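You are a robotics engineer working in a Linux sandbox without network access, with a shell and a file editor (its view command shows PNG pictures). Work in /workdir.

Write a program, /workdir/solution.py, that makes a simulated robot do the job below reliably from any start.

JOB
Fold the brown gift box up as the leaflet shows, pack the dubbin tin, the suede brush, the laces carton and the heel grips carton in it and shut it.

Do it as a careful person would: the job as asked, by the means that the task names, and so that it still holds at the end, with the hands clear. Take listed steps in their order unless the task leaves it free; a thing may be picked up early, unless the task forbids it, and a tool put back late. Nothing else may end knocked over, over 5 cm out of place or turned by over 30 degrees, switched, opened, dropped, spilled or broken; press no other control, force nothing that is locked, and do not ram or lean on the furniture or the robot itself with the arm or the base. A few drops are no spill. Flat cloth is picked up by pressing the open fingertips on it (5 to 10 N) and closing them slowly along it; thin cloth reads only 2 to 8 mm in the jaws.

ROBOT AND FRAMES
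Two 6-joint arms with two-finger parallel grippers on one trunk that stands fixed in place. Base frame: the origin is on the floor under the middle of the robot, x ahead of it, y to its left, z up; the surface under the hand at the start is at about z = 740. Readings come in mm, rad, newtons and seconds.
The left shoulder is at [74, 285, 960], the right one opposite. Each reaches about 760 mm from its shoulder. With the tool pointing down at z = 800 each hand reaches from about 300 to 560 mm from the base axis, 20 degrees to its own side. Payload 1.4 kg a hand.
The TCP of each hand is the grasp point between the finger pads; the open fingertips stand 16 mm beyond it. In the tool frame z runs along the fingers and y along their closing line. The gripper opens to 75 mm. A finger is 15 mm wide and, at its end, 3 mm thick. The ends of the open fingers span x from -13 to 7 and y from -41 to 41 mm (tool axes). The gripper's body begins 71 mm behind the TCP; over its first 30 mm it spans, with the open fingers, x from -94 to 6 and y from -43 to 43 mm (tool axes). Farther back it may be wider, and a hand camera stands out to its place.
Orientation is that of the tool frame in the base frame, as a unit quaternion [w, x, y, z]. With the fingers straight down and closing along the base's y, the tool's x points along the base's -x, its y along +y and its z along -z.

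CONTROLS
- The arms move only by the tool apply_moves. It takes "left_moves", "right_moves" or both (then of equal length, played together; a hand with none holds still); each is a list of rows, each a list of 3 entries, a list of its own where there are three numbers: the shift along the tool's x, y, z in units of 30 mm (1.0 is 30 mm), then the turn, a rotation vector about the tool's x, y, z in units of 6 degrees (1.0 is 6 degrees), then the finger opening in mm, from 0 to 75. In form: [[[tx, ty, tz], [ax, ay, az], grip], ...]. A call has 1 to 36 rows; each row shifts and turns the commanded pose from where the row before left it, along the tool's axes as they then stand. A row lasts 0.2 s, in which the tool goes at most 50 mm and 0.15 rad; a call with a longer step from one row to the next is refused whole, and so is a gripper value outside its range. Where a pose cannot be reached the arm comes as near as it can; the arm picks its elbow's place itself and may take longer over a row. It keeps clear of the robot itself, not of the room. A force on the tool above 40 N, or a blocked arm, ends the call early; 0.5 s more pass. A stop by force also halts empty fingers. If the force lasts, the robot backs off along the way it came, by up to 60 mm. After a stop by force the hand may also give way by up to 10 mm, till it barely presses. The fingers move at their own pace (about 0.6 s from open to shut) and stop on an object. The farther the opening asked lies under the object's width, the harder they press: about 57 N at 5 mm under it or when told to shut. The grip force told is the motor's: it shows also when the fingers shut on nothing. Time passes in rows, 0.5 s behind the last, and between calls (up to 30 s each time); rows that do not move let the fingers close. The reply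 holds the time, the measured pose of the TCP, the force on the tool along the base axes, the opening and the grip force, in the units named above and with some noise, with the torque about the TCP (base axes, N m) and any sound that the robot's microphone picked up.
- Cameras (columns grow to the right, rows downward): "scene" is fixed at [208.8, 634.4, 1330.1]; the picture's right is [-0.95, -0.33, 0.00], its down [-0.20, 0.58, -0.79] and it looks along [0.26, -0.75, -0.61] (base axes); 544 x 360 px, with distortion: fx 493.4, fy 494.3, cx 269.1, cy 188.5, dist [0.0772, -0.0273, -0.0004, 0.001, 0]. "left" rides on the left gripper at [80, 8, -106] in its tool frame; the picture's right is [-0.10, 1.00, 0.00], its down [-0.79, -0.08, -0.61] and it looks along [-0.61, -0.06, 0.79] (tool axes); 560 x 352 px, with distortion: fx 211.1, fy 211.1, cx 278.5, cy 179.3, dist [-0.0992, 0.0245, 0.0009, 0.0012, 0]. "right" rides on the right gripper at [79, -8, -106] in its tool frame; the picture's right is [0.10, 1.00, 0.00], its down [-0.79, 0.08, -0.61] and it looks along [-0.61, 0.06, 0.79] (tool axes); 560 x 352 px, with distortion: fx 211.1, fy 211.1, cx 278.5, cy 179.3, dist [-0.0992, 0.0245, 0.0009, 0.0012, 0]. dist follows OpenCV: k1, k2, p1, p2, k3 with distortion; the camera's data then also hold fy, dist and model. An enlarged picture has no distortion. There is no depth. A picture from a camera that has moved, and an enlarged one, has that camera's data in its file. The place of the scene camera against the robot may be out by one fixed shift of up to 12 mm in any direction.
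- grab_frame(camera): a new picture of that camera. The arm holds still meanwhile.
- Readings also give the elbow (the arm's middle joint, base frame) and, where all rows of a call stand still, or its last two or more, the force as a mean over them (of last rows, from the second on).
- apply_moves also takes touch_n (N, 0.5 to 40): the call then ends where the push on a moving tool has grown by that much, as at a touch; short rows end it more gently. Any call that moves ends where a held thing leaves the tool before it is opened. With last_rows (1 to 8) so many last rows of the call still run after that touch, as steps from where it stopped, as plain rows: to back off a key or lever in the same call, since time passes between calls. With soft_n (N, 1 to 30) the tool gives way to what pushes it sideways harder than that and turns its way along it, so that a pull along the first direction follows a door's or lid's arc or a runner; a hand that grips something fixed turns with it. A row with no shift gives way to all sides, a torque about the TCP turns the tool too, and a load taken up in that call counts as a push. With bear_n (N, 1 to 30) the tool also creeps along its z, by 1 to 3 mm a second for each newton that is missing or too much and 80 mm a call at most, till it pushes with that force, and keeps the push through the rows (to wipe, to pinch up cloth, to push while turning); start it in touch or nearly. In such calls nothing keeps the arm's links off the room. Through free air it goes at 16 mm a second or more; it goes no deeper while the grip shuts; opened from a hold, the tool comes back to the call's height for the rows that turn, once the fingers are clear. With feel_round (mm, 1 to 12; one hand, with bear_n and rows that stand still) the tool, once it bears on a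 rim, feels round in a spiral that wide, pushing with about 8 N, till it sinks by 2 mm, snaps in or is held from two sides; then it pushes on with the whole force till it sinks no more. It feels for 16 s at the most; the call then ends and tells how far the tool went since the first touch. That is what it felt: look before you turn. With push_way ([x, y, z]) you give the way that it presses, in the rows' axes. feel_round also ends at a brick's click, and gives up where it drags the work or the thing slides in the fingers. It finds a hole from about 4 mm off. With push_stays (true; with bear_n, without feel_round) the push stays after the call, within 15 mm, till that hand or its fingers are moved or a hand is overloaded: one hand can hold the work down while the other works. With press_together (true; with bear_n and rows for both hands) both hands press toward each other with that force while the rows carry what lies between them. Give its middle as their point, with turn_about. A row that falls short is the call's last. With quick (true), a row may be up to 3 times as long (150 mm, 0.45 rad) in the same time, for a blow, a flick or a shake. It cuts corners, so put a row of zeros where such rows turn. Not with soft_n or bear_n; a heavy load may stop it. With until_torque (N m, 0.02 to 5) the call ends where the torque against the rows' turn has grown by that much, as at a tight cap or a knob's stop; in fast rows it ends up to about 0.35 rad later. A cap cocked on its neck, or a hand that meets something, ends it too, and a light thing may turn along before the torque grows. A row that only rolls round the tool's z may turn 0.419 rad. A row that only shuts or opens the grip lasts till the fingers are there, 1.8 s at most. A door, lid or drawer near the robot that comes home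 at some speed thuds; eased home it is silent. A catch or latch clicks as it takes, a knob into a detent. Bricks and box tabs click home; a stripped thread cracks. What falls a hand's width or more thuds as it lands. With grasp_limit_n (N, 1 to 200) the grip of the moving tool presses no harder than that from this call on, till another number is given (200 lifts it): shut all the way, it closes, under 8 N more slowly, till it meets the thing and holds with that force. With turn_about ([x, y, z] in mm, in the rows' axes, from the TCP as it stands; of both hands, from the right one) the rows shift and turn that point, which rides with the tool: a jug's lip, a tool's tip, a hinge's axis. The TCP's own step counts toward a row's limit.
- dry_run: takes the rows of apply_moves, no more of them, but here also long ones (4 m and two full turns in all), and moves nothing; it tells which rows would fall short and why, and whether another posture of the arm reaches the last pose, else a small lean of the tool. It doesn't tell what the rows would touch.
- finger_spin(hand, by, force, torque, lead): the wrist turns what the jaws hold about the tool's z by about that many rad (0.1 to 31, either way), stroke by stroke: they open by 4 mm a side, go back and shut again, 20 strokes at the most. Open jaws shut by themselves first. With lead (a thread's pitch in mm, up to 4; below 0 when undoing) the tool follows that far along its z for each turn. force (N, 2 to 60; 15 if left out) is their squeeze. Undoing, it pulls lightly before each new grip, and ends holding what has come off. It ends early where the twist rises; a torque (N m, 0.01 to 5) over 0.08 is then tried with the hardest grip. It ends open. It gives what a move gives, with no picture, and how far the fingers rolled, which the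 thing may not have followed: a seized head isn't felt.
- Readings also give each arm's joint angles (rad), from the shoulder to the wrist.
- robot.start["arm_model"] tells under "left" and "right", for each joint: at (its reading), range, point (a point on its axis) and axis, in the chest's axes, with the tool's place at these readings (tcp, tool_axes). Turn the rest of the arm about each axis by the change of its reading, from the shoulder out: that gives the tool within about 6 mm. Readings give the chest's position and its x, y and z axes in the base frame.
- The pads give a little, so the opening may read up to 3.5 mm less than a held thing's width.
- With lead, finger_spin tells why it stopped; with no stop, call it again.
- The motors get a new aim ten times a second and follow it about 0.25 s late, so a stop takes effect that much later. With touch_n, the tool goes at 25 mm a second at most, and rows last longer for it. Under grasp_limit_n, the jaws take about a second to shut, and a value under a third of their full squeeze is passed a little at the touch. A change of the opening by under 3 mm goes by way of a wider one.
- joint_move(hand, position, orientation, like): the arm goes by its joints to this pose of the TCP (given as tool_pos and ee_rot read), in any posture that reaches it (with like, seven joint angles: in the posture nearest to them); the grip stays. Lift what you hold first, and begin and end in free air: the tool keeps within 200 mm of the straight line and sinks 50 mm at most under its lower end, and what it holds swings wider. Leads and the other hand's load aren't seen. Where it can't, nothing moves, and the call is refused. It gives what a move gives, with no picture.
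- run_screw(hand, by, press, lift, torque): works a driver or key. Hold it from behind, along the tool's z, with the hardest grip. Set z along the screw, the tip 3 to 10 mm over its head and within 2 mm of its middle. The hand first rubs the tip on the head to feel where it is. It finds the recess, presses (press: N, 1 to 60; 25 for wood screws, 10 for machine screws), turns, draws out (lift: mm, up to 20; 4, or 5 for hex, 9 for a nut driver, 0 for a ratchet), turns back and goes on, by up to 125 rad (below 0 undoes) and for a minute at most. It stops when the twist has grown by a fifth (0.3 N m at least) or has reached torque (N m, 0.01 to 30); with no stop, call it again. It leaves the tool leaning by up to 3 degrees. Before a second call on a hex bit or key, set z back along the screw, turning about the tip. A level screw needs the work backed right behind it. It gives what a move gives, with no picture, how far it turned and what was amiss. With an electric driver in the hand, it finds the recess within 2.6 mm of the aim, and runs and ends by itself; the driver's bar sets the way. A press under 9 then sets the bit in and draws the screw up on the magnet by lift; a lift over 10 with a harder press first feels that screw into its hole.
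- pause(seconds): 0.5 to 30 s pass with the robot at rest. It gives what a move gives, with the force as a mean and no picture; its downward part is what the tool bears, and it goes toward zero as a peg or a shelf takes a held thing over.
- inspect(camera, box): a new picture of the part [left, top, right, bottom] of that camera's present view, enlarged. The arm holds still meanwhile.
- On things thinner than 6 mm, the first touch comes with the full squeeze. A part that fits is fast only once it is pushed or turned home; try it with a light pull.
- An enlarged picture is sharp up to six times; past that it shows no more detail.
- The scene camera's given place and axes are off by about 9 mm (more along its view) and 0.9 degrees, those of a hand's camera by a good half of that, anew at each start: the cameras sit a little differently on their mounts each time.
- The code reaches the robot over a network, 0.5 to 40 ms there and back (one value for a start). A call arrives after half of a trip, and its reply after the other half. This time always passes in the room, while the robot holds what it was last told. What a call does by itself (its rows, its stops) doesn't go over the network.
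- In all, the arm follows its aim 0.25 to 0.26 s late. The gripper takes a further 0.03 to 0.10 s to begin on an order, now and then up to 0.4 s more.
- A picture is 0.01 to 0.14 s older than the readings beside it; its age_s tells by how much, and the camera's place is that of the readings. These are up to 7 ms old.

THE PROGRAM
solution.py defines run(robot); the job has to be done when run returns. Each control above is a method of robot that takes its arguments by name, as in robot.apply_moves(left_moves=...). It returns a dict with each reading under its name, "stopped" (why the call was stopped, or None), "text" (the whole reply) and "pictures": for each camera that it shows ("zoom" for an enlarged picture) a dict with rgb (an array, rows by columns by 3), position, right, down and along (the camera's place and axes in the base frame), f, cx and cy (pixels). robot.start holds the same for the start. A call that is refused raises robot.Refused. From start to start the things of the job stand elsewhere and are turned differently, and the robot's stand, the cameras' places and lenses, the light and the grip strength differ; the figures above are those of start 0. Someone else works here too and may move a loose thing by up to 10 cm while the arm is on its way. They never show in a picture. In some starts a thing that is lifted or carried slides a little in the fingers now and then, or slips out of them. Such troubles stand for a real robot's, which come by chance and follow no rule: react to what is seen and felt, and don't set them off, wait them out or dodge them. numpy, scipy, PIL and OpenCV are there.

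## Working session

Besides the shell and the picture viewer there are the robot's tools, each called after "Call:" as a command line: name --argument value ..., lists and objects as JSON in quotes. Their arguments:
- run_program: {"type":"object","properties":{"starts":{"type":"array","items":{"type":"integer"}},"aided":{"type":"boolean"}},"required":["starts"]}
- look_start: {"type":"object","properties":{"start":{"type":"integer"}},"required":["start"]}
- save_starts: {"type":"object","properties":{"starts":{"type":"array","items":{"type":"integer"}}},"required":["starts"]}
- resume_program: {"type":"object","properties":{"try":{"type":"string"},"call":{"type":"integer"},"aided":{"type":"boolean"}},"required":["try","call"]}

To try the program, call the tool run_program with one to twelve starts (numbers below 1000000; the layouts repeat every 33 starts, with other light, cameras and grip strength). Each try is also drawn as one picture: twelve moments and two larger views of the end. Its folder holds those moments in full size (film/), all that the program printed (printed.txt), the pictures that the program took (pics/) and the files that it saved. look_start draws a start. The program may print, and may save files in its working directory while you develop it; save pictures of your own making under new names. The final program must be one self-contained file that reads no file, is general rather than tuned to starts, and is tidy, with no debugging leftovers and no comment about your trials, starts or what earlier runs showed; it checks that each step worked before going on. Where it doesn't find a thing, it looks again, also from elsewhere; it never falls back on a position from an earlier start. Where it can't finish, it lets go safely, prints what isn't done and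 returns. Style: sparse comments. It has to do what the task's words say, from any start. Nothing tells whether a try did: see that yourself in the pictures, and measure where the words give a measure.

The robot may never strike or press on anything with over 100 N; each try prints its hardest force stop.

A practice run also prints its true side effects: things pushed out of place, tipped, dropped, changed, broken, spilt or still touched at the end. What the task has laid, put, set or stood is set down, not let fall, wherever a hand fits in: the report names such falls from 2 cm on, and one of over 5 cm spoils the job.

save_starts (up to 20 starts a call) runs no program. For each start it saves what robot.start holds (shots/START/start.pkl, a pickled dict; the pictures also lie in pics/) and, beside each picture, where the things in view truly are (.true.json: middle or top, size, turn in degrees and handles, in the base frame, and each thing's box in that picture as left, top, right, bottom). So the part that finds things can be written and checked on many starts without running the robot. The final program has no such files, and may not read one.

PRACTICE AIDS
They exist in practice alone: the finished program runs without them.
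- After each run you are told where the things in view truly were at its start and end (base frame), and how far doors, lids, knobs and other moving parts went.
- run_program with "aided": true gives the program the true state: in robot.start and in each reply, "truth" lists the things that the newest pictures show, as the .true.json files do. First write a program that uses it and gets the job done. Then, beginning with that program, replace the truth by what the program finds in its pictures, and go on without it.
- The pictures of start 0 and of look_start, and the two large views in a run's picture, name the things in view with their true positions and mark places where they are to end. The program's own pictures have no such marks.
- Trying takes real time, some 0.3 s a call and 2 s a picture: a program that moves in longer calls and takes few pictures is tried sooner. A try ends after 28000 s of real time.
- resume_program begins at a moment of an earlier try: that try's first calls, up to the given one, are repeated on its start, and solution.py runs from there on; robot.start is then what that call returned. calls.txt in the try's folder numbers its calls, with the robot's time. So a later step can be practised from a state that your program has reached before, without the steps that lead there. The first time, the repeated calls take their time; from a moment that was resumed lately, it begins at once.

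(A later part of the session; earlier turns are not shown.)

```bash
cd /workdir; cat src/moves.py
```

```text
# ---------------------------------------------------------------- the moves of the folds, in the box frame

FRONT = ["front", "rim", "inner"]


def crease_frame(name, angles=None):
    """x along the crease, y the way its panel lies when flat, z the way it rises."""
    parent, point, axis, _ = PANELS[name]
    a = vec(*axis, 0)
    return panel_pose(parent, angles or {}) @ pose(np.c_[a, np.cross(EZ, a), EZ], (*point, CARD / 2))


def polar(r, deg, aside=0.0):
    """A place r along a panel folded by deg, and that far off its outer face."""
    a = math.radians(deg)
    return vec(r * math.cos(a) + aside * math.sin(a), r * math.sin(a) - aside * math.cos(a))


def tool_at(R, point, at):
    return pose(R, np.asarray(point, float) - R @ at)


def holds(points, force, tilts=(15, 35)):
    """Ways to press the card down with the shut fingertips."""
    out = []
    for point, azimuth, tilt, roll in product(points, range(0, 360, 45), tilts, range(0, 360, 90)):
        R = rot(EZ, azimuth) @ rot(EY, -tilt) @ rot(EZ, roll) @ DOWN
        at = vec(1, 0, TIP) - (5, 2.5, 0) * np.sign(R[2].round(3))
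        out.append(Step(tool_at(R, (*point, CARD), at), 0, force, at))
    return out


class Across:
    """A hand set to a crease, closing across it. Places and forces are (y, z) in the crease's frame."""

    def __init__(self, name, flip, lean, along):
        self.frame, self.flip, self.lean = crease_frame(name) @ pose(p=along * EX), flip, lean
        self.touching = {"front": FRONT, "rim": FRONT}.get(name, [name, *(n for n in FOLDS if PANELS[n][0] == name)])
        self.key, self.cost = (name, flip, lean), 0.1 * abs(lean) + 0.02 * abs(along)

    def step(self, place, tilt, grip, finger, force=(0, 0)):
        """finger is how far outward of the jaws' middle the fingertips' line meets the place."""
        at = vec(1 + np.clip(self.lean, -5, 5), self.flip * finger, TIP)
        R = rot(EX, tilt) @ rot(EZ, 90 - 90 * self.flip) @ DOWN @ rot(EY, -self.lean)
        return Step(tool_at(R, (0, *place), at), grip, (0, *force), at).moved(self.frame)


class Pry(Across):
    """Pinching the flat inner wall between its cut edge and a fingertip behind the rim, and tipping it up."""

    def __init__(self, *way):
        super().__init__("rim", *way)
        self.length, self.wide, self.tilt = 45.9, 70, 34

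    def astride(self, slant, z, press=0.0, grip=None):
        return self.step((self.wide / 2 - 17, z), slant, grip or self.wide, 0, (0, -press))

    def tipped(self, tilt, span, grip, press=22.0):
        return self.step((self.length - span, CARD / 2), tilt, grip, -span / 2, (0, -press))

    def sample(self):
        return [self.astride(-4, 30), self.astride(-8, 0, 11), self.tipped(self.tilt, self.wide - 10, self.wide)]


class Lever(Across):
    """One fingertip stands on the card behind a crease; the other pad carries the panel's edge round as the hand tilts."""

    def __init__(self, name, length, tilt, *way):
        super().__init__(name, *way)
        self.length, self.tilt, self.foot, self.hardest = length, tilt, 42.0, 26
        self.squeeze = 12 if name == "flap" else 10
        self.cost += 0.7 * (26 - tilt)

    def edge(self, deg):
        """The panel's edge as seen from the standing fingertip."""
        return polar(self.length, deg, CARD / 2) + (self.foot, -CARD / 2)

    def set_for(self, deg):
        self.foot = min(42, 67 - polar(self.length, deg, CARD / 2)[0])
        return self

    def opening(self, tilt, deg):
        if deg - tilt < 90:
            return self.edge(deg) @ polar(1, tilt)
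        return (CARD / 2 + polar(1, deg - 90) @ (self.foot, -CARD / 2)) / math.sin(math.radians(deg - tilt))

    def carried(self, deg, first, tilt):
        """The angle that the panel gets to from deg when the hand tilts from first to tilt."""
        height = self.edge(deg) @ polar(1, first + 90)
        return next((d for d in range(int(deg), int(tilt) + 80) if self.edge(d) @ polar(1, tilt + 90) >= height), 180)

    def stand(self, tilt, span, grip=None, press=0.0, up=0.0):
        return self.step((-self.foot, CARD / 2 + up), tilt, grip or span, -span / 2, (0, -min(press, self.hardest)))

    def sample(self):
        self.set_for(0)
        first = [self.stand(-4, 75, up=40), self.stand(-6, 75, press=11), self.stand(self.tilt, 58, press=26)]
        self.set_for(90)
        return first + [self.stand(1, 75, up=55), self.stand(self.tilt, 60, press=26), self.stand(self.tilt, 22, press=26)]


class Front(Across):
    """Raising the front wall and creasing its top over, then rolling the inner wall down between the jaws."""

    LENGTH = 88.9

    def __init__(self, *way):
        super().__init__("front", *way)

    def pad(self, place, force=(0, 0)):
        return self.step(place, -12, 32, 16, force)

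    def above(self, z):
        return self.pad((self.LENGTH + 7, z))

    @staticmethod
    def on_inner(deg, r=28):
        """A place on the inner wall when that has turned by deg from upright."""
        return polar(6.9, 90 + np.clip(deg - 12, 0, 105)) + (0, 43) + polar(r, 90 + deg, CARD / 2)

    def sweep(self):
        return [self.pad((self.LENGTH + 7, -CARD / 2), (0, -2)), self.pad((self.LENGTH - 2, -CARD / 2), (-8, 0)),
                *[self.pad(polar(r, deg), (-f, 0)) for r, deg, f in ((86, 12, 7.5), (82, 28, 6), (79, 45, 5), (77, 62, 4.3), (77, 78, 4.2))],
                *[self.pad(self.on_inner(deg), polar(f, way)) for deg, f, way in (
                    (0, 6, 180), (20, 8.5, 195), (45, 9, 225), (70, 9.5, 255), (95, 10, 270), (115, 10, 272))]]

    def back(self):
        return [self.pad(p) for p in ((-28, 50), (-12, 66), (10, 76), (36, 80), (60, 90))]

    def lead(self, place, force=(0, 0), tilt=-20, grip=48):
        return self.step(place, tilt, grip, -grip / 2, force)

    def again(self):
        return [self.lead((42, 90)), self.lead((42, 55)), self.lead((16, 55), (-1, 0)), self.lead((-2, 53), (-4, -2)),
                self.lead((-14, 48), (-5.5, -4)), self.lead((-22, 42), (-6, -6), grip=42), self.lead((-27, 36), (-7, -8), grip=32)]

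    def tuck(self):
        """The outer finger keeps the front wall up while the jaws draw the inner wall down to it."""
        return [self.lead(place, force, tilt, grip) for place, force, tilt, grip in (
            ((-26, 30), (-6, -9), -16, 28), ((-25, 24), (-5, -14), -10, 27), ((-25, 14), (-4, -22), -4, 27), ((-25, 5), (-3, -24), 0, 27))]

    def astride(self, z, grip, press=0.0):
        return self.step((-3.5, z), 0, grip, 0, (0, -press))

    def on_rim(self, z, press=0.0):
        return self.step((-5.5, z), 0, 0, 0, (0, -press))

    def sample(self):
        return [self.above(30), *self.sweep()[1::3], *self.again()[::2], self.tuck()[-1]]


class Back(Across):
    """Raising the back wall and the lid, with a fingertip low on the flap's outer face."""

    def __init__(self, rest, *way):
        super().__init__("back", *way)
        self.touching, self.rest = ["back", "lid", "flap"], rest

    def at(self, r, deg, inward=0.0, onward=0.0):
        return self.step(polar(r, deg, -4), min(0.2 * deg - 42, -25), 60, 30, polar(-inward, deg, -onward))

    def above(self, z):
        return self.step(polar(199, self.rest, -4) + (0, z), -42, 60, 30)

    def sweep(self):
        return [self.at(190, self.rest - 0.5), self.at(172, self.rest - 0.3, 5),
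                *[self.at(172, deg, 5, 2.2) for deg in np.arange(103, self.rest, -4)[::-1]]]

    def back(self):
        return [self.at(170, 95, 2, 1), *[self.at(r, deg) for r, deg in ((170, 85), (172, 72), (176, 60), (190, 48), (205, 50))]]

    def sample(self):
        return [self.above(30), *self.sweep()[1::6], self.sweep()[-1], self.back()[-1]]


def on_lid(deg, s, aside=CARD / 2, back=90):
    """A place on the lid when that is open by deg, in the frame of the back wall's crease."""
    return polar(43, back) + polar(s, 180 - deg, aside)


class Shut(Across):
    """Pushing the lid over with the leading fingertip; the rear one then backs the back wall."""

    def __init__(self, *way):
        super().__init__("back", *way)
        self.touching = FOLDS

    def lead(self, back, deg, s, push=0.0, inward=0.0):
        return self.step(on_lid(deg, s, CARD / 2 + 1, back), -42, 72, -37.5, polar(-inward, 180 - deg, -push))

    def sweep(self, rest):
        return [self.lead(rest - 14, 194 - rest, 150), self.lead(rest - 9, 189 - rest, 105), *[self.lead(*at) for at in (
            (60, 118, 98, 0.5), (73, 103, 76, 1.5, 0.5), (84, 88, 60, 2.8, 1), (90, 76, 57, 4.2, 1.3), (90, 62, 57, 5, 1),
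            (90, 47, 57, 5.3, 0.5), (90, 33, 57, 5.5))]]

    def claw(self, deg, down, forward, back=90):
        """down bears on the lid; forward, beyond the first newton or two, on the back wall."""
        place, rear = on_lid(deg, 57 - 0.3 * (32 - deg), CARD / 2 + 1, back), forward ** 2 / (forward ** 2 + down ** 2 + 1)
        grip = min((CARD / 2 + polar(30, back)[0] - place[0]) / math.cos(math.radians(42)) - 2, 72)
        return self.step(place + polar(grip * rear, -42), -42, grip, grip * (rear - 0.5) - 1.5, (-forward, -down))

    def press(self, down):
        return self.step(on_lid(1, 52, CARD / 2 + 1), -32, 70, -36.5, (0, -down))

    def sample(self):
        return [*self.sweep(47)[::2], self.claw(32, 0, 13, 86), self.press(15)]


class Tuck(Across):
    """Holding the box by its rim; then, with a fingertip on the flap, bending that in and bringing the lid down."""

    def __init__(self, *way):
        super().__init__("back", *way)
        self.touching, self.rest = FOLDS, 54.0

    def foot(self, up=0.0, press=0.0):
        return self.step((-140 - up / 3, up - CARD / 2), 22, 0, -3, (press / 4, -press))

    def flap(self, deg, bent, share=1.0, off=0.0):
        """share is how much of the lid's spring this fingertip bears."""
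        t = np.clip((bent - self.rest) / (100 - self.rest), 0, 1)
        r, along = 18 - t, 180 - deg + bent
        normal = min(5.3 * (bent - self.rest), 300) / r * (off == 0)
        drag = (280 * share - normal * (r + polar(125, bent)[0])) / polar(125, bent)[1]
        place = on_lid(deg, 125, 0, 90 - 4 * t) + polar(r, along, CARD / 2 + off)
        return self.step(place, 35, 0, 1 - 3.5 * t, polar(drag, along, -normal))

    def land(self):
        return [self.flap(deg, self.rest + more, share) for deg, more, share in ((46, 0, 0), (34, 0, 0), (30, 5, 0.4), (28, 12, 1))]

    def bend(self):
        return [self.flap(*at) for at in ((26.5, 80), (25.5, 91), (24.5, 100), (18, 100), (11, 98))]

    def leave(self):
        return [self.flap(12, 96, 0, 1), self.flap(15, 95, 0, 10), self.flap(22, 95, 0, 35)]

    def sample(self):
        return [self.foot(60), self.foot(0, 16), *self.land()[::3], *self.bend()[2::2], self.leave()[-1]]


class Handle(Across):
    """Pinching an upright side."""

    def __init__(self, side, *way):
        super().__init__(("side", side), *way)
        self.touching = [("side", side)]

    def at(self, z, grip):
        return self.step((0, z), 0, grip, 0)


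class Ear:
    """Pinching an ear of an upright side and turning it round with the wrist, from one angle to another."""

    def __init__(self, name, rest, flip, lean, first, last):
        self.frame, self.flip, self.lean = crease_frame(name, {("side", name[1]): 87}), flip, lean
        self.radius = (54.5 if name[0] == "front ear" else 49.5) - 17 + 2 * flip
        self.rest, self.first, self.last, self.touching = rest, max(first, rest), last, [name, ("side", name[1])]
        self.key, self.cost = (name, flip, lean), 0.1 * abs(lean) + 0.04 * first + 0.15 * (140 - last)

    def at(self, deg, grip, up=0.0):
        out, along = (self.frame[:3, 1:3] @ polar(1, a) for a in (deg, max(deg, self.first)))
        R = rot(EZ, heading(along * self.flip) + 180) @ DOWN @ rot(EY, -self.lean)
        radius = self.radius - 0.12 * max(self.first - deg, 0)
        return Step(tool_at(R, self.frame[:3, 3] + radius * out + up * EZ, vec(1, 0, TIP)), grip)

    def closing(self, t, up=0.0):
        turn = self.first - self.rest
        return self.at(self.first - (turn + 4) * (1 - t), 6 + (30 + 0.6 * turn) * (1 - t), up)

    def above(self, z):
        return self.closing(0, z)

    def sweep(self):
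        return [self.at(deg, 0) for deg in np.arange(self.last, self.first, -7)[::-1]]

    def sample(self):
        return [self.above(40), *[self.at(deg, 3) for deg in np.linspace(self.first, self.last, 5)]]


class Grasp:
    """Taking an item across its width, the fingertips just off the table; steps are in the item's frame."""

    def __init__(self, item, lean, slant):
        self.width, self.lean, self.slant, self.point = item.size[1], lean, slant, vec(-2, 0, 8)
        self.T = tool_at(DOWN @ rot(EY, -lean), (0, 0, 12 + abs(lean) / 15), self.point)

    def at(self, up, spare, press=0.0):
        return Step(pose(p=up * EZ) @ self.T, np.clip(self.width + spare, 0, 75), (0, 0, -press), self.point)

    def taking(self, up, spare, press=0.0):
        """Slanted sideways where a wall or the trunk is near."""
        step = self.at(up + abs(self.slant) / 4, spare, press)
        return step.moved(about(move_pts(step.T, self.point), EX, self.slant))


def choose_grasp(arms, item, spots, room, spare):
    """The best way to take the item to one of the spots, (cost, pose) each: (merit, hand, grasp, from, to), or None."""
    best = None
    for slants in ((0,), (-9, 9), (-17, 17)):
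        for hand, lean, slant in product(HANDS, (0, -12, 15, -25, 30, -38, 45), slants):
            grasp = Grasp(item, lean, slant)

            def merit(step, T, opening):
                return Trial(arms[hand], [step(z, opening).moved(T) for z in (0, 35, 66)], room, ["base"], 0).merit

            starts = [(m, T) for T in item.alike(item.T) if (m := merit(grasp.taking, T, 20)) > 0]
            ends = [(m, cost, T) for cost, spot in spots if starts for T in item.alike(spot) if (m := merit(grasp.at, T, spare)) > 0]
            for (m, A), (n, cost, B) in product(starts, ends):
                roll = abs(joints_for(hand, A @ grasp.T)[0] - joints_for(hand, B @ grasp.T)[0])[5]
                value = (m + n) / 2 - cost - 0.12 * abs(lean) - roll
                if best is None or value > best[0]:
                    best = value, hand, grasp, A, B
        if best:
            return best
    return None


def box_path(start, end, step=10.0):
    """Places of the box on its way, turning about the blank's middle, at most step degrees or 3 steps in mm apart."""
    turn = (end[2] - start[2] + 200) % 360 - 200
    a, b = (vec(*p[:2]) + polar(55, p[2]) for p in (start, end))
    n = math.ceil(max(abs(turn), np.linalg.norm(b - a) / 3, 1) / step)
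    return [vec(*(a + t * (b - a) - polar(55, start[2] + t * turn)), wrap(start[2] + t * turn)) for t in np.linspace(0, 1, n + 1)]


def across(kind, alongs, *args):
    return [kind(*args, flip, lean, along) for flip in (1, -1) for lean in (0, 10, 20, 30, -10) for along in alongs]


def lever_moves(name):
    kind, s = name if isinstance(name, tuple) else (name, 0)
    length, alongs = {"side": (41.1, (0, -35, 35)), "wing": (33.8, (11 * s, -5 * s, 27 * s)), "flap": (34, (0, -45, 45))}[kind]
    return [way for tilt in (26, 21) for way in across(Lever, alongs, name, length, tilt)]


def fold_moves(name, rest):
    """The ways to make a fold, and the ways for the other hand to hold the card meanwhile."""
    kind, s = name if isinstance(name, tuple) else (name, 0)
    if kind == "back":
        return across(Back, (0, -40, 40), rest * (rest > 8)), holds(product((-12, 3), (-40, 0, 40)), (3, 0, -20), (22, 32))
    if kind == "front":
        return across(Front, (0, -18, 18)), holds(product((15, 45), (-50, 0, 50)), (-4, 0, -24))
    ways = [Ear(name, rest * (rest > 10), *way) for way in product((1, -1), (-15, 0, 15, 30), (0, 25, 45), (140, 120))]
    far = (-130, -90) if kind == "back ear" else (110, 200)
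    return ways, holds([*product((-35, 35), (-50 * s, 0)), *product(far, (-60, 0, 60))], (0, 0, -12))


def choose_one(arms, box, ways, room):
    """The best of the ways for one hand with the box at that pose: (merit, hand, way), or None."""
    tried = [(Trial(arms[hand], [s.moved(box) for s in way.sample()], room, way.touching).merit, hand, way)
             for hand in arms for way in ways]
    return max(((m - way.cost, hand, way) for m, hand, way in tried if m > 0), key=lambda t: t[0], default=None)


def choose(arms, box, ways, held, room, later=None):
    """The best pair of a way and a hold with the box at that pose: (merit, hand, way, hold), or None."""
    best = None
    for hand in HANDS:
        tried = [(Trial(arms[hand], [s.moved(box) for s in way.sample()], room, way.touching), way) for way in ways]
        tried = sorted((t for t in tried if t[0].merit > 0), key=lambda t: t[1].cost - t[0].merit)[:6]
        holders = [(Trial(arms[OTHER[hand]], [s.moved(box)], later or room, []), s) for s in held if tried]
        for trial, way in tried:
            for other, hold in holders:
                if other.merit > 0 and (best is None or min(trial.merit, other.merit) - way.cost > best[0]):
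                    room_between = trial.beside(other)
                    value = min(trial.merit, other.merit, room_between / 2) - way.cost
                    if room_between > 0 and (best is None or value > best[0]):
                        best = value, hand, way, hold
    return best
```

```bash
cd /workdir; cat src/motion.py src/model.py
```

```text
# ---------------------------------------------------------------- motion

STIFF = vec(80, 80, 80, 10, 10, 10)                 # N m / rad
STICK = np.radians([0.3, 1.15, 1.0, 1.5, 1.4, 1.7])  # lag of each joint behind its aim, from friction
TIP = 16.0


class Trouble(Exception):
    pass


def jacobian(hand, q, point):
    s = SIDE[hand]
    axes = (-s * EZ, EY, EY, EY, s * EX, s * EZ)
    return np.array([np.cross(F[:3, :3] @ a, point - F[:3, 3]) for F, a in zip(arm_frames(hand, q), axes)]).T


def strain(hand, q, step):
    """How far the joints' aims have to lead for the step's force, and how far the tool's would; it counts as blocked at 150."""
    if not step.force.any():
        return 0 * q, 0.0
    J = jacobian(hand, q, move_pts(step.T, step.at))
    turns = J.T @ step.force / 1000 / STIFF
    lead = np.linalg.norm(J @ turns)
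    return turns * min(1, 118 / lead), lead


class Step:
    """One row: the tool's true pose, the opening, and the force that the tool is to exert at a point of it."""

    def __init__(self, T, grip, force=(0, 0, 0), at=(0, 0, TIP)):
        self.T, self.grip, self.force, self.at = T, float(grip), np.array(force, float), np.array(at, float)

    def moved(self, T):
        return Step(T @ self.T, self.grip, T[:3, :3] @ self.force, self.at)

    def slack(self, lift=0.0):
        return Step(pose(p=lift * EZ) @ self.T, self.grip, at=self.at)

    def toward(self, other, t):
        return Step(blend(self.T, other.T, t), self.grip + t * (other.grip - self.grip),
                    self.force + t * (other.force - self.force), self.at + t * (other.at - self.at))


class Arm:
    def __init__(self, hand, reading):
        self.hand = hand
        self.offset = np.zeros(6)  # true joint angles less the read ones
        self.mount, self.mount_quality = None, 0.0
        self.update(reading)
        self.resync(75)
        self.travel = np.zeros(6)
        self.aim, self.sure = self.read.copy(), True  # the commanded pose, and whether it is known for sure

    def resync(self, grip):
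        """Makes the pose that the tool has got to its goal."""
        self.q_goal, self.goal = self.q.copy(), Step(self.true(), grip)
        self.way, self.trim = np.zeros(6), np.zeros(6)

    def update(self, r):
        h = self.hand
        w, x, y, z = r[h + "_ee_rot"]
        self.q = np.array(r[h + "_joint angles"])[[0, 1, 3, 4, 5, 6]]
        self.read = pose(Rotation.from_quat([x, y, z, w]).as_matrix(), r[h + "_tool_pos"])
        self.q += joints_for(h, self.read)[0] - self.q if abs(joints_for(h, self.read)[0] - self.q).max() < 0.02 else 0
        self.width = r[h + "_gripper_width"]
        self.force = np.array(r[h + "_ft_force"])

    def true(self):
        return arm_frames(self.hand, self.q + self.offset)[-1]

    def set_offset(self, offset):
        self.offset = offset
        self.goal = Step(arm_frames(self.hand, self.q_goal + offset)[-1], self.goal.grip, self.goal.force, self.goal.at)

    def room(self, T):
        """How far the joints stay from their limits at a true pose of the tool."""
        q, room = joints_for(self.hand, T)
        q = q - self.offset
        return min(room + 0.05, (q - LOW).min(), (HIGH - q).min())

    def aim_for(self, step):
        """The pose to command so that friction and the wanted force leave the tool at the step's pose."""
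        q = joints_for(self.hand, step.T)[0] - self.offset
        self.way = np.clip(self.way + (q - self.q_goal) / math.radians(0.12), -1, 1)
        self.travel += abs(q - self.q_goal)
        self.trim *= np.exp(-abs(q - self.q_goal) / math.radians(8))
        self.q_goal, self.goal = q, step
        q = q + STICK * self.way + self.trim + strain(self.hand, q + self.offset, step)[0]
        return arm_frames(self.hand, np.clip(q, LOW + 0.01, HIGH - 0.01))[-1]


class Rig:
    def __init__(self, robot):
        self.robot = robot
        self.arm = {h: Arm(h, robot.start) for h in HANDS}
        self.last = robot.start
        self.clicks, self.lost_at = 0, None

    def note(self, reading):
        self.last = reading
        self.clicks += str(reading.get("heard")).count("click")
        for arm in self.arm.values():
            arm.update(reading)
            if reading["stopped"]:
                arm.aim, arm.sure = arm.read.copy(), False

    def play(self, left=None, right=None, **options):
        paths = {h: p for h, p in (("left", left), ("right", right)) if p}
        count = max(len(p) for p in paths.values())
        for h, path in paths.items():
            if min(self.arm[h].room(s.T) for s in path) < -0.005:
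                raise Trouble(f"the {h} hand cannot reach")
        self.follow({h: [(self.arm[h].aim_for(s), s.grip) for s in p + p[-1:] * (count - len(p))] for h, p in paths.items()}, options)

    def follow(self, aims, options):
        """Sends the hands through their lists of (aim, opening), and on again where the card springs from the fingers."""
        count = len(next(iter(aims.values())))
        both = {h: aims.get(h, [(arm.aim, arm.goal.grip)] * count) for h, arm in self.arm.items()}
        rows, origin = {h: [] for h in aims}, []
        for k in range(count):
            parts = max(math.ceil(max(d / 48, a / 8.3, 0.01)) for d, a in (gap(self.arm[h].aim, aims[h][k][0]) for h in aims))
            origin += [k] * parts
            for h in aims:
                arm, first, (aim, grip) = self.arm[h], self.arm[h].aim, aims[h][k]
                for i in range(parts):
                    T = blend(first, aim, (i + 1) / parts)
                    D, arm.aim = inv(arm.aim) @ T, T
                    rows[h].append([(D[:3, 3] / 30).round(7).tolist(), (np.degrees(logr(D[:3, :3])) / 6).round(7).tolist(), min(max(grip, 0), 75)])
        for k in range(0, len(origin), 36):
            self.note(self.robot.apply_moves(**{h + "_moves": r[k:k + 36] for h, r in rows.items()}, **options))
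            why = self.last["stopped"]
            why and print("   STOP", self.robot.n, why[:75])  #dev
            if why and "left the tool" in why:
                self.lost_at = {h: arm.true() for h, arm in self.arm.items()}
                done = origin[min(k + int(re.search(r"row (\d+)", why).group(1)), len(origin) - 1)]
                return self.follow({h: a[done:] for h, a in both.items()}, options)
            if why:
                raise Trouble(why)
            for h, short in re.findall(r"(left|right) hand out of reach[^:]*: row ([\d, ]*\d)", self.last["text"]):
                print("   SHORT", self.robot.n, h, short, len(origin), re.findall(r"out of reach.*?\((.*)", self.last["text"])[0][:70])  #dev
                self.arm[h].sure = False
                if k + int(short.split(",")[-1]) == len(origin):
                    self.arm[h].aim = self.arm[h].read.copy()
                    raise Trouble(f"the {h} hand falls short")

    def realign(self, hand):
        """In free air: commands the aim outright where a stop has left doubt about it."""
        arm = self.arm[hand]
        if not arm.sure:
            x, y, z, w = Rotation.from_matrix(arm.aim[:3, :3]).as_quat().tolist()
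            with suppress(self.robot.Refused):
                self.note(self.robot.joint_move(hand=hand, position=arm.aim[:3, 3].tolist(), orientation=[w, x, y, z],
                                                like=self.last[hand + "_joint angles"]))
                arm.sure = not self.last["stopped"]

    def line(self, hand, *steps, speed=30.0, turn=6.0):
        """Rows from the arm's present goal through the steps."""
        out, a = [], self.arm[hand].goal
        for b in steps:
            d, ang = gap(a.T, b.T)
            n = math.ceil(max(d / speed, ang / turn, np.linalg.norm(b.force - a.force) / 4, 1))
            out += [a.toward(b, (i + 1) / n) for i in range(n)]
            a = b
        return out

    def go(self, hand, *steps, **pace):
        return self.play(**{hand: self.line(hand, *steps, **pace)})

    def grip(self, hand, width, limit):
        arm = self.arm[hand]
        arm.goal = Step(arm.goal.T, width, arm.goal.force, arm.goal.at)
        self.follow({hand: [(arm.aim, float(width))]}, {"grasp_limit_n": limit})

    def wait(self, seconds):
        self.note(self.robot.pause(seconds=seconds))
        if self.last["stopped"]:
            raise Trouble(self.last["stopped"])

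    def settle(self, hand, within=0.8, tries=3):
        """In free air: takes out what the joints have fallen short of the goal."""
        arm = self.arm[hand]
        for _ in range(tries):
            if np.linalg.norm(move_pts(arm.true(), arm.goal.at) - move_pts(arm.goal.T, arm.goal.at)) < within:
                return
            miss = arm.q_goal - arm.q
            far = abs(miss) > np.radians([0.05, 0.05, 0.05, 0.12, 0.12, 0.3])
            turned = far & (miss * arm.way < 0)
            arm.trim = np.where(turned, -(arm.trim + miss), np.where(far, arm.trim + miss, arm.trim))
            arm.way = np.where(far, np.sign(miss), arm.way)
            self.play(**{hand: [arm.goal]})


# ---------------------------------------------------------------- the box

# Box frame: origin under the middle of the base, x toward the lid, y to the left, z up.
TABLE, CARD = 740.0, 3.0


def mirrored(half):
    return half + [(u, -v) for u, v in half[::-1]]


# name: parent, a point of the crease, its axis, outline on the flat blank
PANELS = {
    "base": (None, (0, 0), (0, 0), mirrored([(67.5, 101.5), (-67.5, 101.5)])),
    "front": ("base", (-67.5, 0), (0, 1), mirrored([(-67.5, 101.5), (-110.5, 101.5)])),
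    "rim": ("front", (-110.5, 0), (0, 1), mirrored([(-110.5, 97.8), (-117.4, 97.5)])),
    "inner": ("rim", (-117.4, 0), (0, 1), mirrored([(-117.4, 97.5), (-156.4, 94.5), (-156.4, 72.5), (-159.4, 70.5),
                                                    (-159.4, 39.5), (-156.4, 37.2)])),
    "back": ("base", (67.5, 0), (0, -1), mirrored([(110.5, 100.2), (67.5, 100.2)])),
    "lid": ("back", (110.5, 0), (0, -1), mirrored([(235.5, 97), (110.5, 97)])),
    "flap": ("lid", (235.5, 0), (0, -1), mirrored([(269.5, 80.1), (235.5, 90.8)])),
}
for _s in (1, -1):
    for _name, _parent, _point, _axis, _outline in (
            ("side", "base", (0, 101.5), (_s, 0), [(64.2, 101.5), (64.2, 142.6), (-64.2, 142.6), (-64.2, 101.5)]),
            ("front ear", ("side", _s), (-64.2, 123), (0, 1),
             [(-64.2, 103.5), (-64.2, 141.1), (-99.5, 141.1), (-118.7, 130.7), (-118.7, 103.5)]),
            ("back ear", ("side", _s), (64.2, 123), (0, -1),
             [(64.2, 103.5), (113.7, 103.5), (113.7, 130.6), (94.2, 141.1), (64.2, 141.1)]),
            ("wing", "lid", (173, 97), (_s, 0),
             [(228, 97), (214, 130.8), (154, 130.8), (140, 124), (130, 117.3), (122.6, 110.5), (118, 103.7),
              (116.3, 97)])):
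        PANELS[_name, _s] = (_parent, (_point[0], _point[1] * _s), _axis, [(u, v * _s) for u, v in _outline][::_s])
SLOTS = [[(-57.7, 37.2 * s), (-57.7, 73.5 * s), (-62.5, 73.5 * s), (-62.5, 37.2 * s)] for s in (1, -1)]

# name: length, width, height; its place in the box and the way its length runs there
ITEMS = {
    "laces carton": ((75, 30, 18), (32, -44, 90)),
    "heel grips carton": ((62, 36, 18), (29, 40, 90)),
    "suede brush": ((90, 28, 26), (-25, 39, 90)),
    "dubbin tin": ((54, 54, 22), (-16, -52, 0)),
}


def lying(place, z=TABLE):
    return pose(rot(EZ, place[2]), (place[0], place[1], z))


class Item:
    """One of the things to pack: its size as it lies, and the pose of the middle of its underside."""

    def __init__(self, name, T=None, size=None):
        self.name, self.T, self.size = name, T, vec(*(size or ITEMS[name][0]))
        self.round, self.bristles = name == "dubbin tin", name == "suede brush"
        self.bounds = np.array([(-0.5, -0.5, 0), (0.5, 0.5, 1)]) * self.size

    def sole(self):
        if self.round:
            return np.array([(*self.size[0] / 2 * vec(math.cos(a), math.sin(a)), 0) for a in np.arange(14) * math.pi / 7])
        return np.array([(x, y, 0) for x in np.linspace(-0.5, 0.5, 7) for y in (-0.5, 0.5)]) * self.size

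    def alike(self, T):
        return [T @ pose(rot(EZ, turn)) for turn in range(0, 360, 30 if self.round else 180)]


def panel_pose(name, angles):
    """Takes points of the flat blank to where the folds (degrees) put that panel, in the box frame."""
    parent, point, axis, _ = PANELS[name]
    if parent is None:
        return np.eye(4)
    return panel_pose(parent, angles) @ about((*point, CARD / 2), (*axis, 0), angles.get(name, 0.0))


# ---------------------------------------------------------------- pictures

class View:
    def __init__(self, pic):
        self.rgb = pic["rgb"]
        u, _, vt = np.linalg.svd(np.array([pic["right"], pic["down"], pic["along"]], float).T)
        self.T = pose(u @ vt, pic["position"])
        self.f = vec(pic["f"], pic.get("fy", pic["f"]))
        self.c = vec(pic["cx"], pic["cy"])
        self.dist = np.array(pic.get("dist", np.zeros(5)), float)
        self.size = vec(self.rgb.shape[1], self.rgb.shape[0])
        self.mask = self._tones = None

    def tones(self):
        """Log brightness, two log colour ratios, and the mask."""
        if self._tones is None:
            r, g, b = np.log(self.rgb.astype(np.float32) + 6).transpose(2, 0, 1)
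            mask = np.zeros_like(r) if self.mask is None else self.mask.astype(np.float32)
            self._tones = np.dstack([0.4 * r + 0.45 * g + 0.15 * b, r - g, g - b, mask])
        return self._tones

    def pixels(self, P, T=None):
        T = self.T if T is None else T
        d = (np.asarray(P, float) - T[:3, 3]) @ T[:3, :3]
        z = np.maximum(d[..., 2], 1e-3)
        x, y = d[..., 0] / z, d[..., 1] / z
        k1, k2, p1, p2, _ = self.dist
        r2 = np.minimum(x * x + y * y, 4.0)
        k = 1 + k1 * r2 + k2 * r2 * r2
        return np.stack([x * k + 2 * p1 * x * y + p2 * (r2 + 2 * x * x),
                         y * k + p1 * (r2 + 2 * y * y) + 2 * p2 * x * y], -1) * self.f + self.c

    def rays(self, px):
        d = (np.asarray(px, float) - self.c) / self.f
        x, y = d[..., 0], d[..., 1]
        k1, k2, p1, p2, _ = self.dist
        for _ in range(12 if k1 else 0):
            r2 = x * x + y * y
            k = 1 + k1 * r2 + k2 * r2 * r2
            x, y = ((d[..., 0] - 2 * p1 * x * y - p2 * (r2 + 2 * x * x)) / k,
                    (d[..., 1] - p1 * (r2 + 2 * y * y) - 2 * p2 * x * y) / k)
        return np.stack([x, y, np.ones_like(x)], -1) @ self.T[:3, :3].T

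    def on_level(self, px, z):
        d = self.rays(px)
        return self.T[:3, 3] + d * ((z - self.T[2, 3]) / d[..., 2])[..., None]

    def inside(self, px, margin=0):
        return ((px > margin) & (px < self.size - 1 - margin)).all(-1)
```

```bash
cd /workdir; cat src/world.py src/plan.py; cat tmp/head.py tmp/e.py b.sh rr.sh
```

```text
# ---------------------------------------------------------------- what is known of the arms and the box

FOLDS = NAMES[1:]
JOINT_DOUBT = vec(1.2, 1.5, 2.0, 3.0, 2.5, 2.5)  # degrees, fixed for a start
PLAY_DOUBT = vec(0.45, 0.5, 0.6, 0.9, 0.7, 0.9)  # degrees, changes as a joint moves


class World:
    """A Kalman filter over the joints' errors, the box's place and its folds."""

    def __init__(self, rig, place):
        self.rig = rig
        self.mean = np.r_[np.zeros(24), place, np.zeros(len(FOLDS))]
        self.cov = np.diag(np.r_[JOINT_DOUBT, PLAY_DOUBT, JOINT_DOUBT, PLAY_DOUBT, np.zeros(3 + len(FOLDS))] ** 2)

    @property
    def place(self):
        return self.mean[24:27].copy()

    @property
    def box(self):
        return lying(self.place)

    @property
    def angles(self):
        return dict(zip(FOLDS, self.mean[27:]))

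    def loosen(self, shift, turn):
        self.cov[24:27, 24:27] += np.diag(vec(shift, shift, turn) ** 2)

    def moved_to(self, box_in_tool, tool):
        box = tool @ box_in_tool
        self.mean[24:27] = box[0, 3], box[1, 3], heading(box[:3, 0])
        self.loosen(9, 4)

    def expect(self, name, angle, doubt=0.0):
        k = 27 + FOLDS.index(name)
        self.mean[k], self.cov[k], self.cov[:, k] = angle, 0, 0
        self.cov[k, k] = doubt ** 2

    def age(self, hand):
        arm, k = self.rig.arm[hand], 6 + 12 * HANDS.index(hand)
        keep = np.ones(len(self.mean))
        keep[k:k + 6] = 0.97 * np.exp(-np.degrees(arm.travel) / 12)
        arm.travel = np.zeros(6)
        self.mean *= keep
        self.cov *= np.outer(keep, keep)
        self.cov[k:k + 6, k:k + 6] += np.diag(PLAY_DOUBT ** 2 * (1 - keep[k:k + 6] ** 2))

    def picture(self, hand, held=None):
        arm = self.rig.arm[hand]
        reply = self.rig.robot.grab_frame(camera=hand)
        view = View(reply["pictures"][hand])
        if arm.mount is None or arm.mount_quality < 0.4 and arm.width > 70:
            mount, quality = camera_mount(view, inv(arm.read) @ view.T, arm.width)
            print("mount", hand, mount[:3, 3], round(quality, 2))  #dev
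            if quality >= arm.mount_quality:
                arm.mount, arm.mount_quality = mount, quality
        view.mask = finger_mask(view, view.T @ inv(arm.mount), arm.width, held)
        self.reply = reply  #dev
        self.age(hand)
        return view

    def camera(self, hand):
        return self.rig.arm[hand].true() @ self.rig.arm[hand].mount

    def fitted(self, hand, view, mean, cov):
        """The fit of a hand's picture to that belief, and the belief after it."""
        arm, k = self.rig.arm[hand], 12 * HANDS.index(hand)
        free = [j for j in range(27, len(mean)) if cov[j, j] > 0.01]
        pick = np.eye(len(mean))
        A = np.r_[pick[k:k + 6] + pick[k + 6:k + 12], pick[24:27], pick[free]]
        S = A @ cov @ A.T
        L, known = np.linalg.cholesky(S), dict(zip(FOLDS, mean[27:]))

        def scene(z):
            y = A @ mean + L @ z
            camera = arm_frames(hand, arm.q + np.radians(y[:6]))[-1] @ arm.mount
            return [inv(lying(y[6:9])) @ camera], {**known, **{FOLDS[j - 27]: a for j, a in zip(free, y[9:])}}

        fit = Fit([view], scene, np.full(len(S), 1.3))
        left = np.linalg.inv(np.eye(len(S)) + 0.5 * (fit.H - np.eye(len(S))) / 1.3 ** 2)
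        gain = cov @ A.T @ np.linalg.inv(S)
        return fit, mean + gain @ L @ fit.x, cov - gain @ (S - L @ left @ L.T) @ gain.T

    def believe(self, mean, cov):
        self.mean, self.cov = mean, cov
        for i, h in enumerate(HANDS):
            self.rig.arm[h].set_offset(np.radians(mean[12 * i:12 * i + 6] + mean[12 * i + 6:12 * i + 12]))

    def take(self, hand, view):
        """Takes the picture into account if it shows the box about as believed."""
        fit, mean, cov = self.fitted(hand, view, self.mean, self.cov)
        self.fit = fit  #dev
        if fit.count < 25 or fit.quality < 0.33:
            return False
        self.believe(mean, cov)
        return True

    def measure(self, hand, view, name):
        """Reads a fold's angle off a picture that has been taken into account, however far it is from the belief."""
        tried, values = scan_fold(view, inv(self.box) @ self.camera(hand), self.angles, name, -6, 126)
        near = abs(tried - self.angles[name]) < 5
        best = np.argmax(values + 0.7 * near + 0.1 * values * near)
        print("   measure", name, round(self.angles[name]), "->", tried[best], values[best].round(1), values[abs(tried - tried[best]) > 14].max().round(1))  #dev
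        if values[best] > 1.5 and not near[best]:
            self.expect(name, tried[best], 4)

    def try_place(self, views, place, doubt):
        """The belief after the pictures, with the box near that place: (merit, quality, mean, cov)."""
        mean, cov, fits = self.mean.copy(), self.cov.copy(), []
        mean[24:27], cov[24:27], cov[:, 24:27] = place, 0, 0
        cov[24:27, 24:27] = np.diag(vec(doubt, doubt, 2.5) ** 2)
        for hand, view in views.items():
            fit, *after = self.fitted(hand, view, mean, cov)
            fits.append(fit)
            if fit.count >= 25 and fit.quality > 0.33:
                mean, cov = after
        quality = max((f.quality for f in fits if f.count >= 60), default=0)
        return sum((f.quality - 0.3) * f.count for f in fits), quality, mean, cov

    def search(self, views, places, doubt):
        """Looks for the box at these places, and at those that would look much like the best of them."""
        tried = [self.try_place(views, place, doubt) for place in places]
        x, y, turn = max(tried, key=lambda t: t[0])[2][24:27]
        twins = [(43, 0), (-43, 0)] + [(u, 180) for u in (-43, 0, 43, 110)] * bool(max(self.mean[27:]) < 20)
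        tried += [self.try_place(views, (*move_pts(lying((x, y, turn)), u * EX)[:2], wrap(turn + more)), 10) for u, more in twins]
        _, quality, mean, cov = max(tried, key=lambda t: t[0])
        print("search", [(round(t[0]), round(t[1], 2)) for t in tried], mean[24:27])  #dev
        if quality > 0.41:
            self.believe(mean, cov)
        return quality > 0.41


# ---------------------------------------------------------------- room to move

# Balls (x, y, z, radius) on a finger, on the tool, on the wrist and on the forearm.
FINGER = np.array([(x, thick / 2, z, thick / 2) for z, thick, slant, count in (
    (14.5, 3, -4, 2), (5, 5, -13, 2), (-5, 7, -21, 3), (-16, 10, -28, 3), (-27, 14, -35, 3), (-39, 19, -45, 4), (-54, 24, -60, 4))
                   for x in np.linspace(slant + thick / 2, 6 - thick / 2, count)])
ON_TOOL = np.array([(x, y, -82, 13) for x in (-84, -57, -30, -4) for y in (-38, 0, 38)]
                   + [(-44, 0, z, 32) for z in (-115, -140, -166)]
                   + [(10, 0, -120, 10), (35, 0, -120, 10), (60, 0, -120, 10), (88, 0, -116, 22)], float)
ON_WRIST = np.array([(45, 0, -74, 33), (75, 0, -74, 33), (0, 0, -37, 36), (0, 0, 0, 44)], float)
ON_FOREARM = np.array([(245 * t, 0, 60 * t, 38) for t in (0, 0.2, 0.4, 0.6, 0.8)], float)
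RADII = np.r_[FINGER[:, 3], FINGER[:, 3], ON_TOOL[:, 3], ON_WRIST[:, 3], ON_FOREARM[:, 3]]
ON_FINGER = np.arange(len(RADII)) < 2 * len(FINGER)
ON_CAMERA = np.r_[np.zeros(2 * len(FINGER)), ON_TOOL[:, 0] > 0, np.zeros(len(ON_WRIST) + len(ON_FOREARM))] > 0
BOUNDS = np.array([(*o.min(0), 0, *o.max(0), CARD) for o in OUTLINES]).reshape(-1, 2, 3)


def hull(hand, q, grip):
    frames = arm_frames(hand, q)
    finger = FINGER[:, :3] + (0, grip / 2, 0)
    return np.r_[move_pts(frames[-1], np.r_[finger, finger * (1, -1, 1), ON_TOOL[:, :3]]),
                 move_pts(frames[3], ON_WRIST[:, :3]), move_pts(frames[2], ON_FOREARM[:, :3])]


def hull_at(hand, step):
    return hull(hand, joints_for(hand, step.T)[0], step.grip)


def apart(A, B):
    """The least gap between any of the hulls A and the hull B."""
    return (cdist(np.reshape(A, (-1, 3)), B).reshape(-1, len(RADII), len(RADII)) - RADII[:, None] - RADII).min()


def from_trunk(P):
    return np.where(P[:, 2] < 1000, P[:, 0] - RADII - np.where(ON_CAMERA, 158, 169), 99).min()


class Room:
    """What stands in the way of an arm: card, blocks (pose, corners), the table and the trunk."""

    def __init__(self, box, angles, blocks):
        card = list(zip(box @ all_panel_poses(angles), BOUNDS))
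        self.frames = np.array([inv(T) for T, _ in card + blocks])
        self.bounds = np.array([b for _, b in card + blocks], float)
        self.lying = [k for k, (T, b) in enumerate(card) if move_pts(T, b)[:, 2].max() < TABLE + 6]

    def distances(self, P):
        local = P @ self.frames[:, :3, :3].transpose(0, 2, 1) + self.frames[:, None, :3, 3]
        out = np.maximum(self.bounds[:, None, 0] - local, local - self.bounds[:, None, 1])
        return np.linalg.norm(np.maximum(out, 0), axis=2) + np.minimum(out.max(2), 0)

    def clearance(self, P, touching=None):
        """With touching, a list of panels, the fingers may touch these and whatever lies on the table."""
        d = self.distances(P) - RADII
        level = P[:, 2] - TABLE - RADII
        if touching is not None:
            d[np.ix_(self.lying + [NAMES.index(n) for n in touching], ON_FINGER)], level[ON_FINGER] = 99, 99
        return min(d.min(), level.min(), from_trunk(P))


class Trial:
    """Steps tried out on the model: merit is above 0 if the arm can do them, and grows with the room to spare."""

    def __init__(self, arm, steps, room, touching, least=3):
        hand, joints = arm.hand, []
        self.merit = 10.0
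        for step in steps:
            self.merit = min(self.merit, math.degrees(arm.room(step.T)) - 2)
            if self.merit <= 0:
                return
        for step in steps:
            q = joints_for(hand, step.T)[0]
            turns, lead = strain(hand, q, step)
            aim = q + turns
            joints.append((q, aim, step.grip))
            self.merit = min(self.merit, math.degrees(np.minimum(aim - arm.offset - LOW, HIGH - aim + arm.offset).min()) - 1,
                             2 * (23 - math.degrees(abs(turns).max())), (150 - lead) / 4)
            if self.merit <= 0:
                return
        self.true = np.array([hull(hand, q, grip) for q, _, grip in joints])
        self.aimed = np.array([hull(hand, aim - arm.offset, grip) for _, aim, grip in joints])
        self.merit = min(self.merit, *(room.clearance(P, touching) - least for P in self.true), *map(from_trunk, self.aimed))

    def beside(self, other):
        """The same for these steps while the other arm stands at its first."""
        return min(apart(self.true, other.true[0]) - 12, apart(self.aimed, other.aimed[0]) - 24,
                   apart(self.aimed, other.true[0]) - 4)


def raised(hand, T, lift):
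    """That much higher, and drawn in toward the shoulder if it has to be."""
    inward = unit((vec(60, 300 * SIDE[hand], 0) - T[:3, 3]) * (1, 1, 0))
    for back in range(0, 80, 10):
        out = pose(p=lift * EZ + back * inward) @ T
        if joints_for(hand, out)[1] > 0.03:
            break
    return out


def by_joints(hand, a, b, degrees=5.0):
    qa, qb = joints_for(hand, a.T)[0], joints_for(hand, b.T)[0]
    n = math.ceil(max(np.degrees(abs(qb - qa) / (0.8, 1, 1, 1.4, 1.4, 1.6)).max() / degrees, 1))
    return [Step(arm_frames(hand, qa + (qb - qa) * (i + 1) / n)[-1], b.grip, at=b.at) for i in range(n - 1)] + [b]


def detours(hand, a, b):
    """Steps to pass on the way from a to b: the plainest first, then ever wilder ones."""
    def lifted(step, up):
        return [Step(raised(hand, step.T, up), b.grip)] if up else []

    for up, down in ((0, 0), (40, 0), (0, 40), (40, 40), (80, 40), (40, 80), (80, 80), (120, 120), (160, 160)):
        yield lifted(a, up) + lifted(b, down)
    rng = np.random.default_rng(0)
    qa, qb = joints_for(hand, a.T)[0], joints_for(hand, b.T)[0]
    for k in range(500):
        wild = min(0.3 + k / 200, 1)
        vias = [pose(p=wild * rng.uniform((-110, -110, 0), (110, 110, 220))) @ arm_frames(hand, qa + t * (qb - qa))[-1]
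                for t in np.sort(np.clip(rng.uniform(-0.4, 1.4, 2), 0, 1))]
        yield lifted(a, rng.choice((0, 25, 60))) + [Step(raised(hand, T, 0), b.grip) for T in vias] + lifted(b, rng.choice((0, 25, 60)))


def rest_step(hand):
    return Step(pose(DOWN, (270, 290 * SIDE[hand], 900)), 75)
import sys,glob,os,pickle,copy,traceback; sys.path.insert(0,'/workdir')
from dev import *
TN={'front':'front wall','rim':'wall top','inner':'inner wall','back':'back wall','lid':'lid','flap':'lid flap'}
for _s,_n in((1,'left'),(-1,'right')):
    TN['side',_s]=_n+' side'; TN['front ear',_s]=_n+' front ear'; TN['back ear',_s]=_n+' back ear'; TN['wing',_s]=_n+' lid wing'
_pic=World.picture
def _picture(W,hand,held=None):
    v=_pic(W,hand,held)
    W.rig.robot.meta[W.rig.robot.n]=dict(mean=W.mean.copy(),cov=W.cov.copy(),mount=W.rig.arm[hand].mount,mask=np.packbits(v.mask))
    return v
World.picture=_picture
def errs(W,r):
    T={t['name']:t for t in r.get('truth') or []}; B=true_box(T.values(),pose,rot,EZ); out=''
    if B is not None: out=f"d{(W.place[:2]-B[:2,3]).round().astype(int).tolist()}{wrap(W.place[2]-heading(B[:3,0])):+.0f}"
    for k,n in TN.items():
        t=T.get('brown gift box '+n)
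        if t and abs(t['now']-W.angles[k])>4: out+=f" !{SHORT[n]}~{W.angles[k]:.0f}"
    return out
_take=World.take
def _tk(W,hand,*a,**k):
    ok=_take(W,hand,*a,**k); print(W.rig.robot.n,'look',hand,'ok' if ok else 'BAD',f'q={W.fit.quality:.2f} n={W.fit.count}',errs(W,W.reply),tsum(W.reply)); return ok
World.take=_tk
_print=print
def print(*a):
    with open('dev.txt','a') as f: _print(*a,file=f)
def mark(J,h,tag='',cam=None,box=None):
    if not J.robot.start.get('truth'): return
    rig=J.rig; a=rig.arm[h]; W=J.world; snd=[l for l in rig.last['text'].split('\n') if 'sound' in l.lower() or 'click' in l.lower()]
    r=rig.robot.inspect(camera=cam or h,box=list(box)) if box else rig.robot.grab_frame(camera=cam or h)
    T=inv(W.box)@a.true(); G=inv(W.box)@a.goal.T
    print(rig.robot.n,tag,'at',move_pts(T,a.goal.at),'err',move_pts(T,a.goal.at)-move_pts(G,a.goal.at),'F',a.force@W.box[:3,:3],'w',a.width,rig.last[h+'_grip_force'],tsum(r),*snd)
Job.mark=mark
def zoom(J,p=(0,0,20),half=90):
    v=View(J.scene0); c=v.pixels(move_pts(J.world.box,p)); c=np.clip(c,(half,half*.66),v.size-(half,half*.66))
    J.robot.inspect(camera='scene',box=[int(c[0]-half),int(c[1]-half*.66),int(c[0]+half),int(c[1]+half*.66)])
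def ckpt(J,name):
    r=J.robot; r.pause(seconds=0.5); J.rig.note(r.log[-1][2])
    W={k:v for k,v in J.world.__dict__.items() if k not in('rig','fit','view','reply','seen')}
    arms={h:{**a.__dict__,'goal':a.goal.__dict__} for h,a in J.rig.arm.items()}
    j={k:v for k,v in J.__dict__.items() if k not in('robot','rig','world')}; j['clicks']=J.rig.clicks
    for k in('items','packed'): j[k]={n:(i.T,tuple(i.size)) for n,i in j[k].items()}
    os.makedirs('/workdir/ck',exist_ok=True)
    pickle.dump((name,r.n,W,arms,j),open(f"ck_{name}_{r.n}_{J.rig.last['clock']:.1f}.pkl",'wb')); print('CKPT',name,'call',r.n)
def restore(J):
    fs=sorted(glob.glob(f"/workdir/runs/*/ck_*_{J.robot.start['clock']:.1f}.pkl"),key=os.path.getmtime)
    mid=None
    if not fs:
        fs=glob.glob(MID[0]); mid=pickle.load(open(MID[1],'rb'))[MID[2]][3]
    name,n,W,arms,j=pickle.load(open(fs[-1],'rb')); J.robot.n=n; J.robot.n0=n
    J.world=World.__new__(World); J.world.__dict__.update(W); J.world.rig=J.rig; J.rig.clicks=j.pop('clicks',0); J.__dict__.update(j)
    for k in('items','packed'): setattr(J,k,{n:Item(n,*a) for n,a in getattr(J,k).items()})
    for h,a in arms.items():
        g=Step(np.eye(4),0); g.__dict__.update(a['goal']); J.rig.arm[h].__dict__.update({**a,'goal':g})
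    if mid:
        for h,(aim,T,qg,way) in mid.items():
            a=J.rig.arm[h]; a.aim,a.q_goal,a.way=aim,qg,way; a.goal=Step(T,a.goal.grip); a.update(J.robot.start)
    print('resumed',name,n); return name
def run(robot):
    robot=Logged(robot); J=Job(robot); rig=J.rig; n=None; t0=time.time()
    robot.extra=lambda:{h:(a.aim.copy(),a.goal.T.copy(),a.q_goal.copy(),a.way.copy()) for h,a in rig.arm.items()}
    try:
        done=restore(J) if robot.start['clock']>0.01 else None
        if done is None: J.scene0=robot.start['pictures']['scene']
        STAGES=[(n.replace('the ','').replace(' ','-'),f) for n,f in stages(J)]; names=[n for n,_ in STAGES]
        for n,f in STAGES[names.index(done)+1 if done in names else 0:]:
            if not J.attempt(f): raise Trouble('gave up')
            ckpt(J,n); print('   cpu',round(time.process_time()),'real',round(time.time()-t0))
            if n=='find-things': item_errs(J); print(J.low,J.high,J.work)
            if n.startswith('pack'): lies(J,'scene')
        _print('ALL DONE',robot.n,round(time.time()-t0))
    except Exception as e:
        str(e)=='gave up' or print(traceback.format_exc()); _print('TROUBLE in',n,robot.n,repr(e))
        for c in('scene','left','right'): print(robot.n+1,tsum(robot.grab_frame(camera=c)))
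    finally: robot.save()
def item_errs(J):
    for t in J.robot.start.get('truth') or []:
        if t['name'] in J.items:
            T=J.items[t['name']].T; print('   item',t['name'],T[:2,3]-t['centre'][:2],round((heading(T[:3,0])-t['yaw']+90)%180-90))
def lies(J,cam):
    for t in J.robot.grab_frame(camera=cam).get('truth') or []:
        if t['name'] in J.packed: print('   lies',t['name'],move_pts(inv(J.world.box),t['centre']),round(wrap(t['yaw']-J.world.place[2])),t['tilt'])
def inside(J,hand,item):
    W=J.world; view=W.picture(hand); W.take(hand,view); at=(W.box@item.T)[:2,3]
    print("   inside",[(round(float(v),2),(p[:2]-at).round().tolist()) for v,p in search_item(view,pose(p=-CARD*EZ)@W.camera(hand),item,at-30,at+30)[:2]])
Job.inside=inside
def stages(J): return J.steps()
cd /workdir; (for f in $(cat order.txt); do cat src/$f.py; done; cat tmp/head.py ${1:-tmp/e.py}) > solution.py; python3 -m py_compile solution.py
# rr.sh pattern [grep -v regex] [width]
cd /workdir; for d in $(ls -d runs/$1*); do echo "== $d"; grep -vE "${2:-^\$}" $d/dev.txt | sed -E 's/ at \[[^]]*\]//; s/ +/ /g' | cut -c1-${3:-150}; done
```

```bash
cd /workdir; ls runs | tail -14; for d in runs/076*_38* runs/076*_41*; do echo == $d; sed -n '/CKPT fold-left-back-ear/,$p' $d/dev.txt | sed -E 's/ +/ /g' | cut -c1-210 | head -42; done
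```

```text
074_start3
074_start8
075_start0
075_start26
076_start33
076_start34
076_start35
076_start38
076_start41
076_start43
076_start47
076_start50
076_start54
076_start59
== runs/076*_38*
== runs/076*_41*sed: can't read runs/076*_38*/dev.txt: No such file or directory
sed: can't read runs/076*_41*/dev.txt: No such file or directory
```

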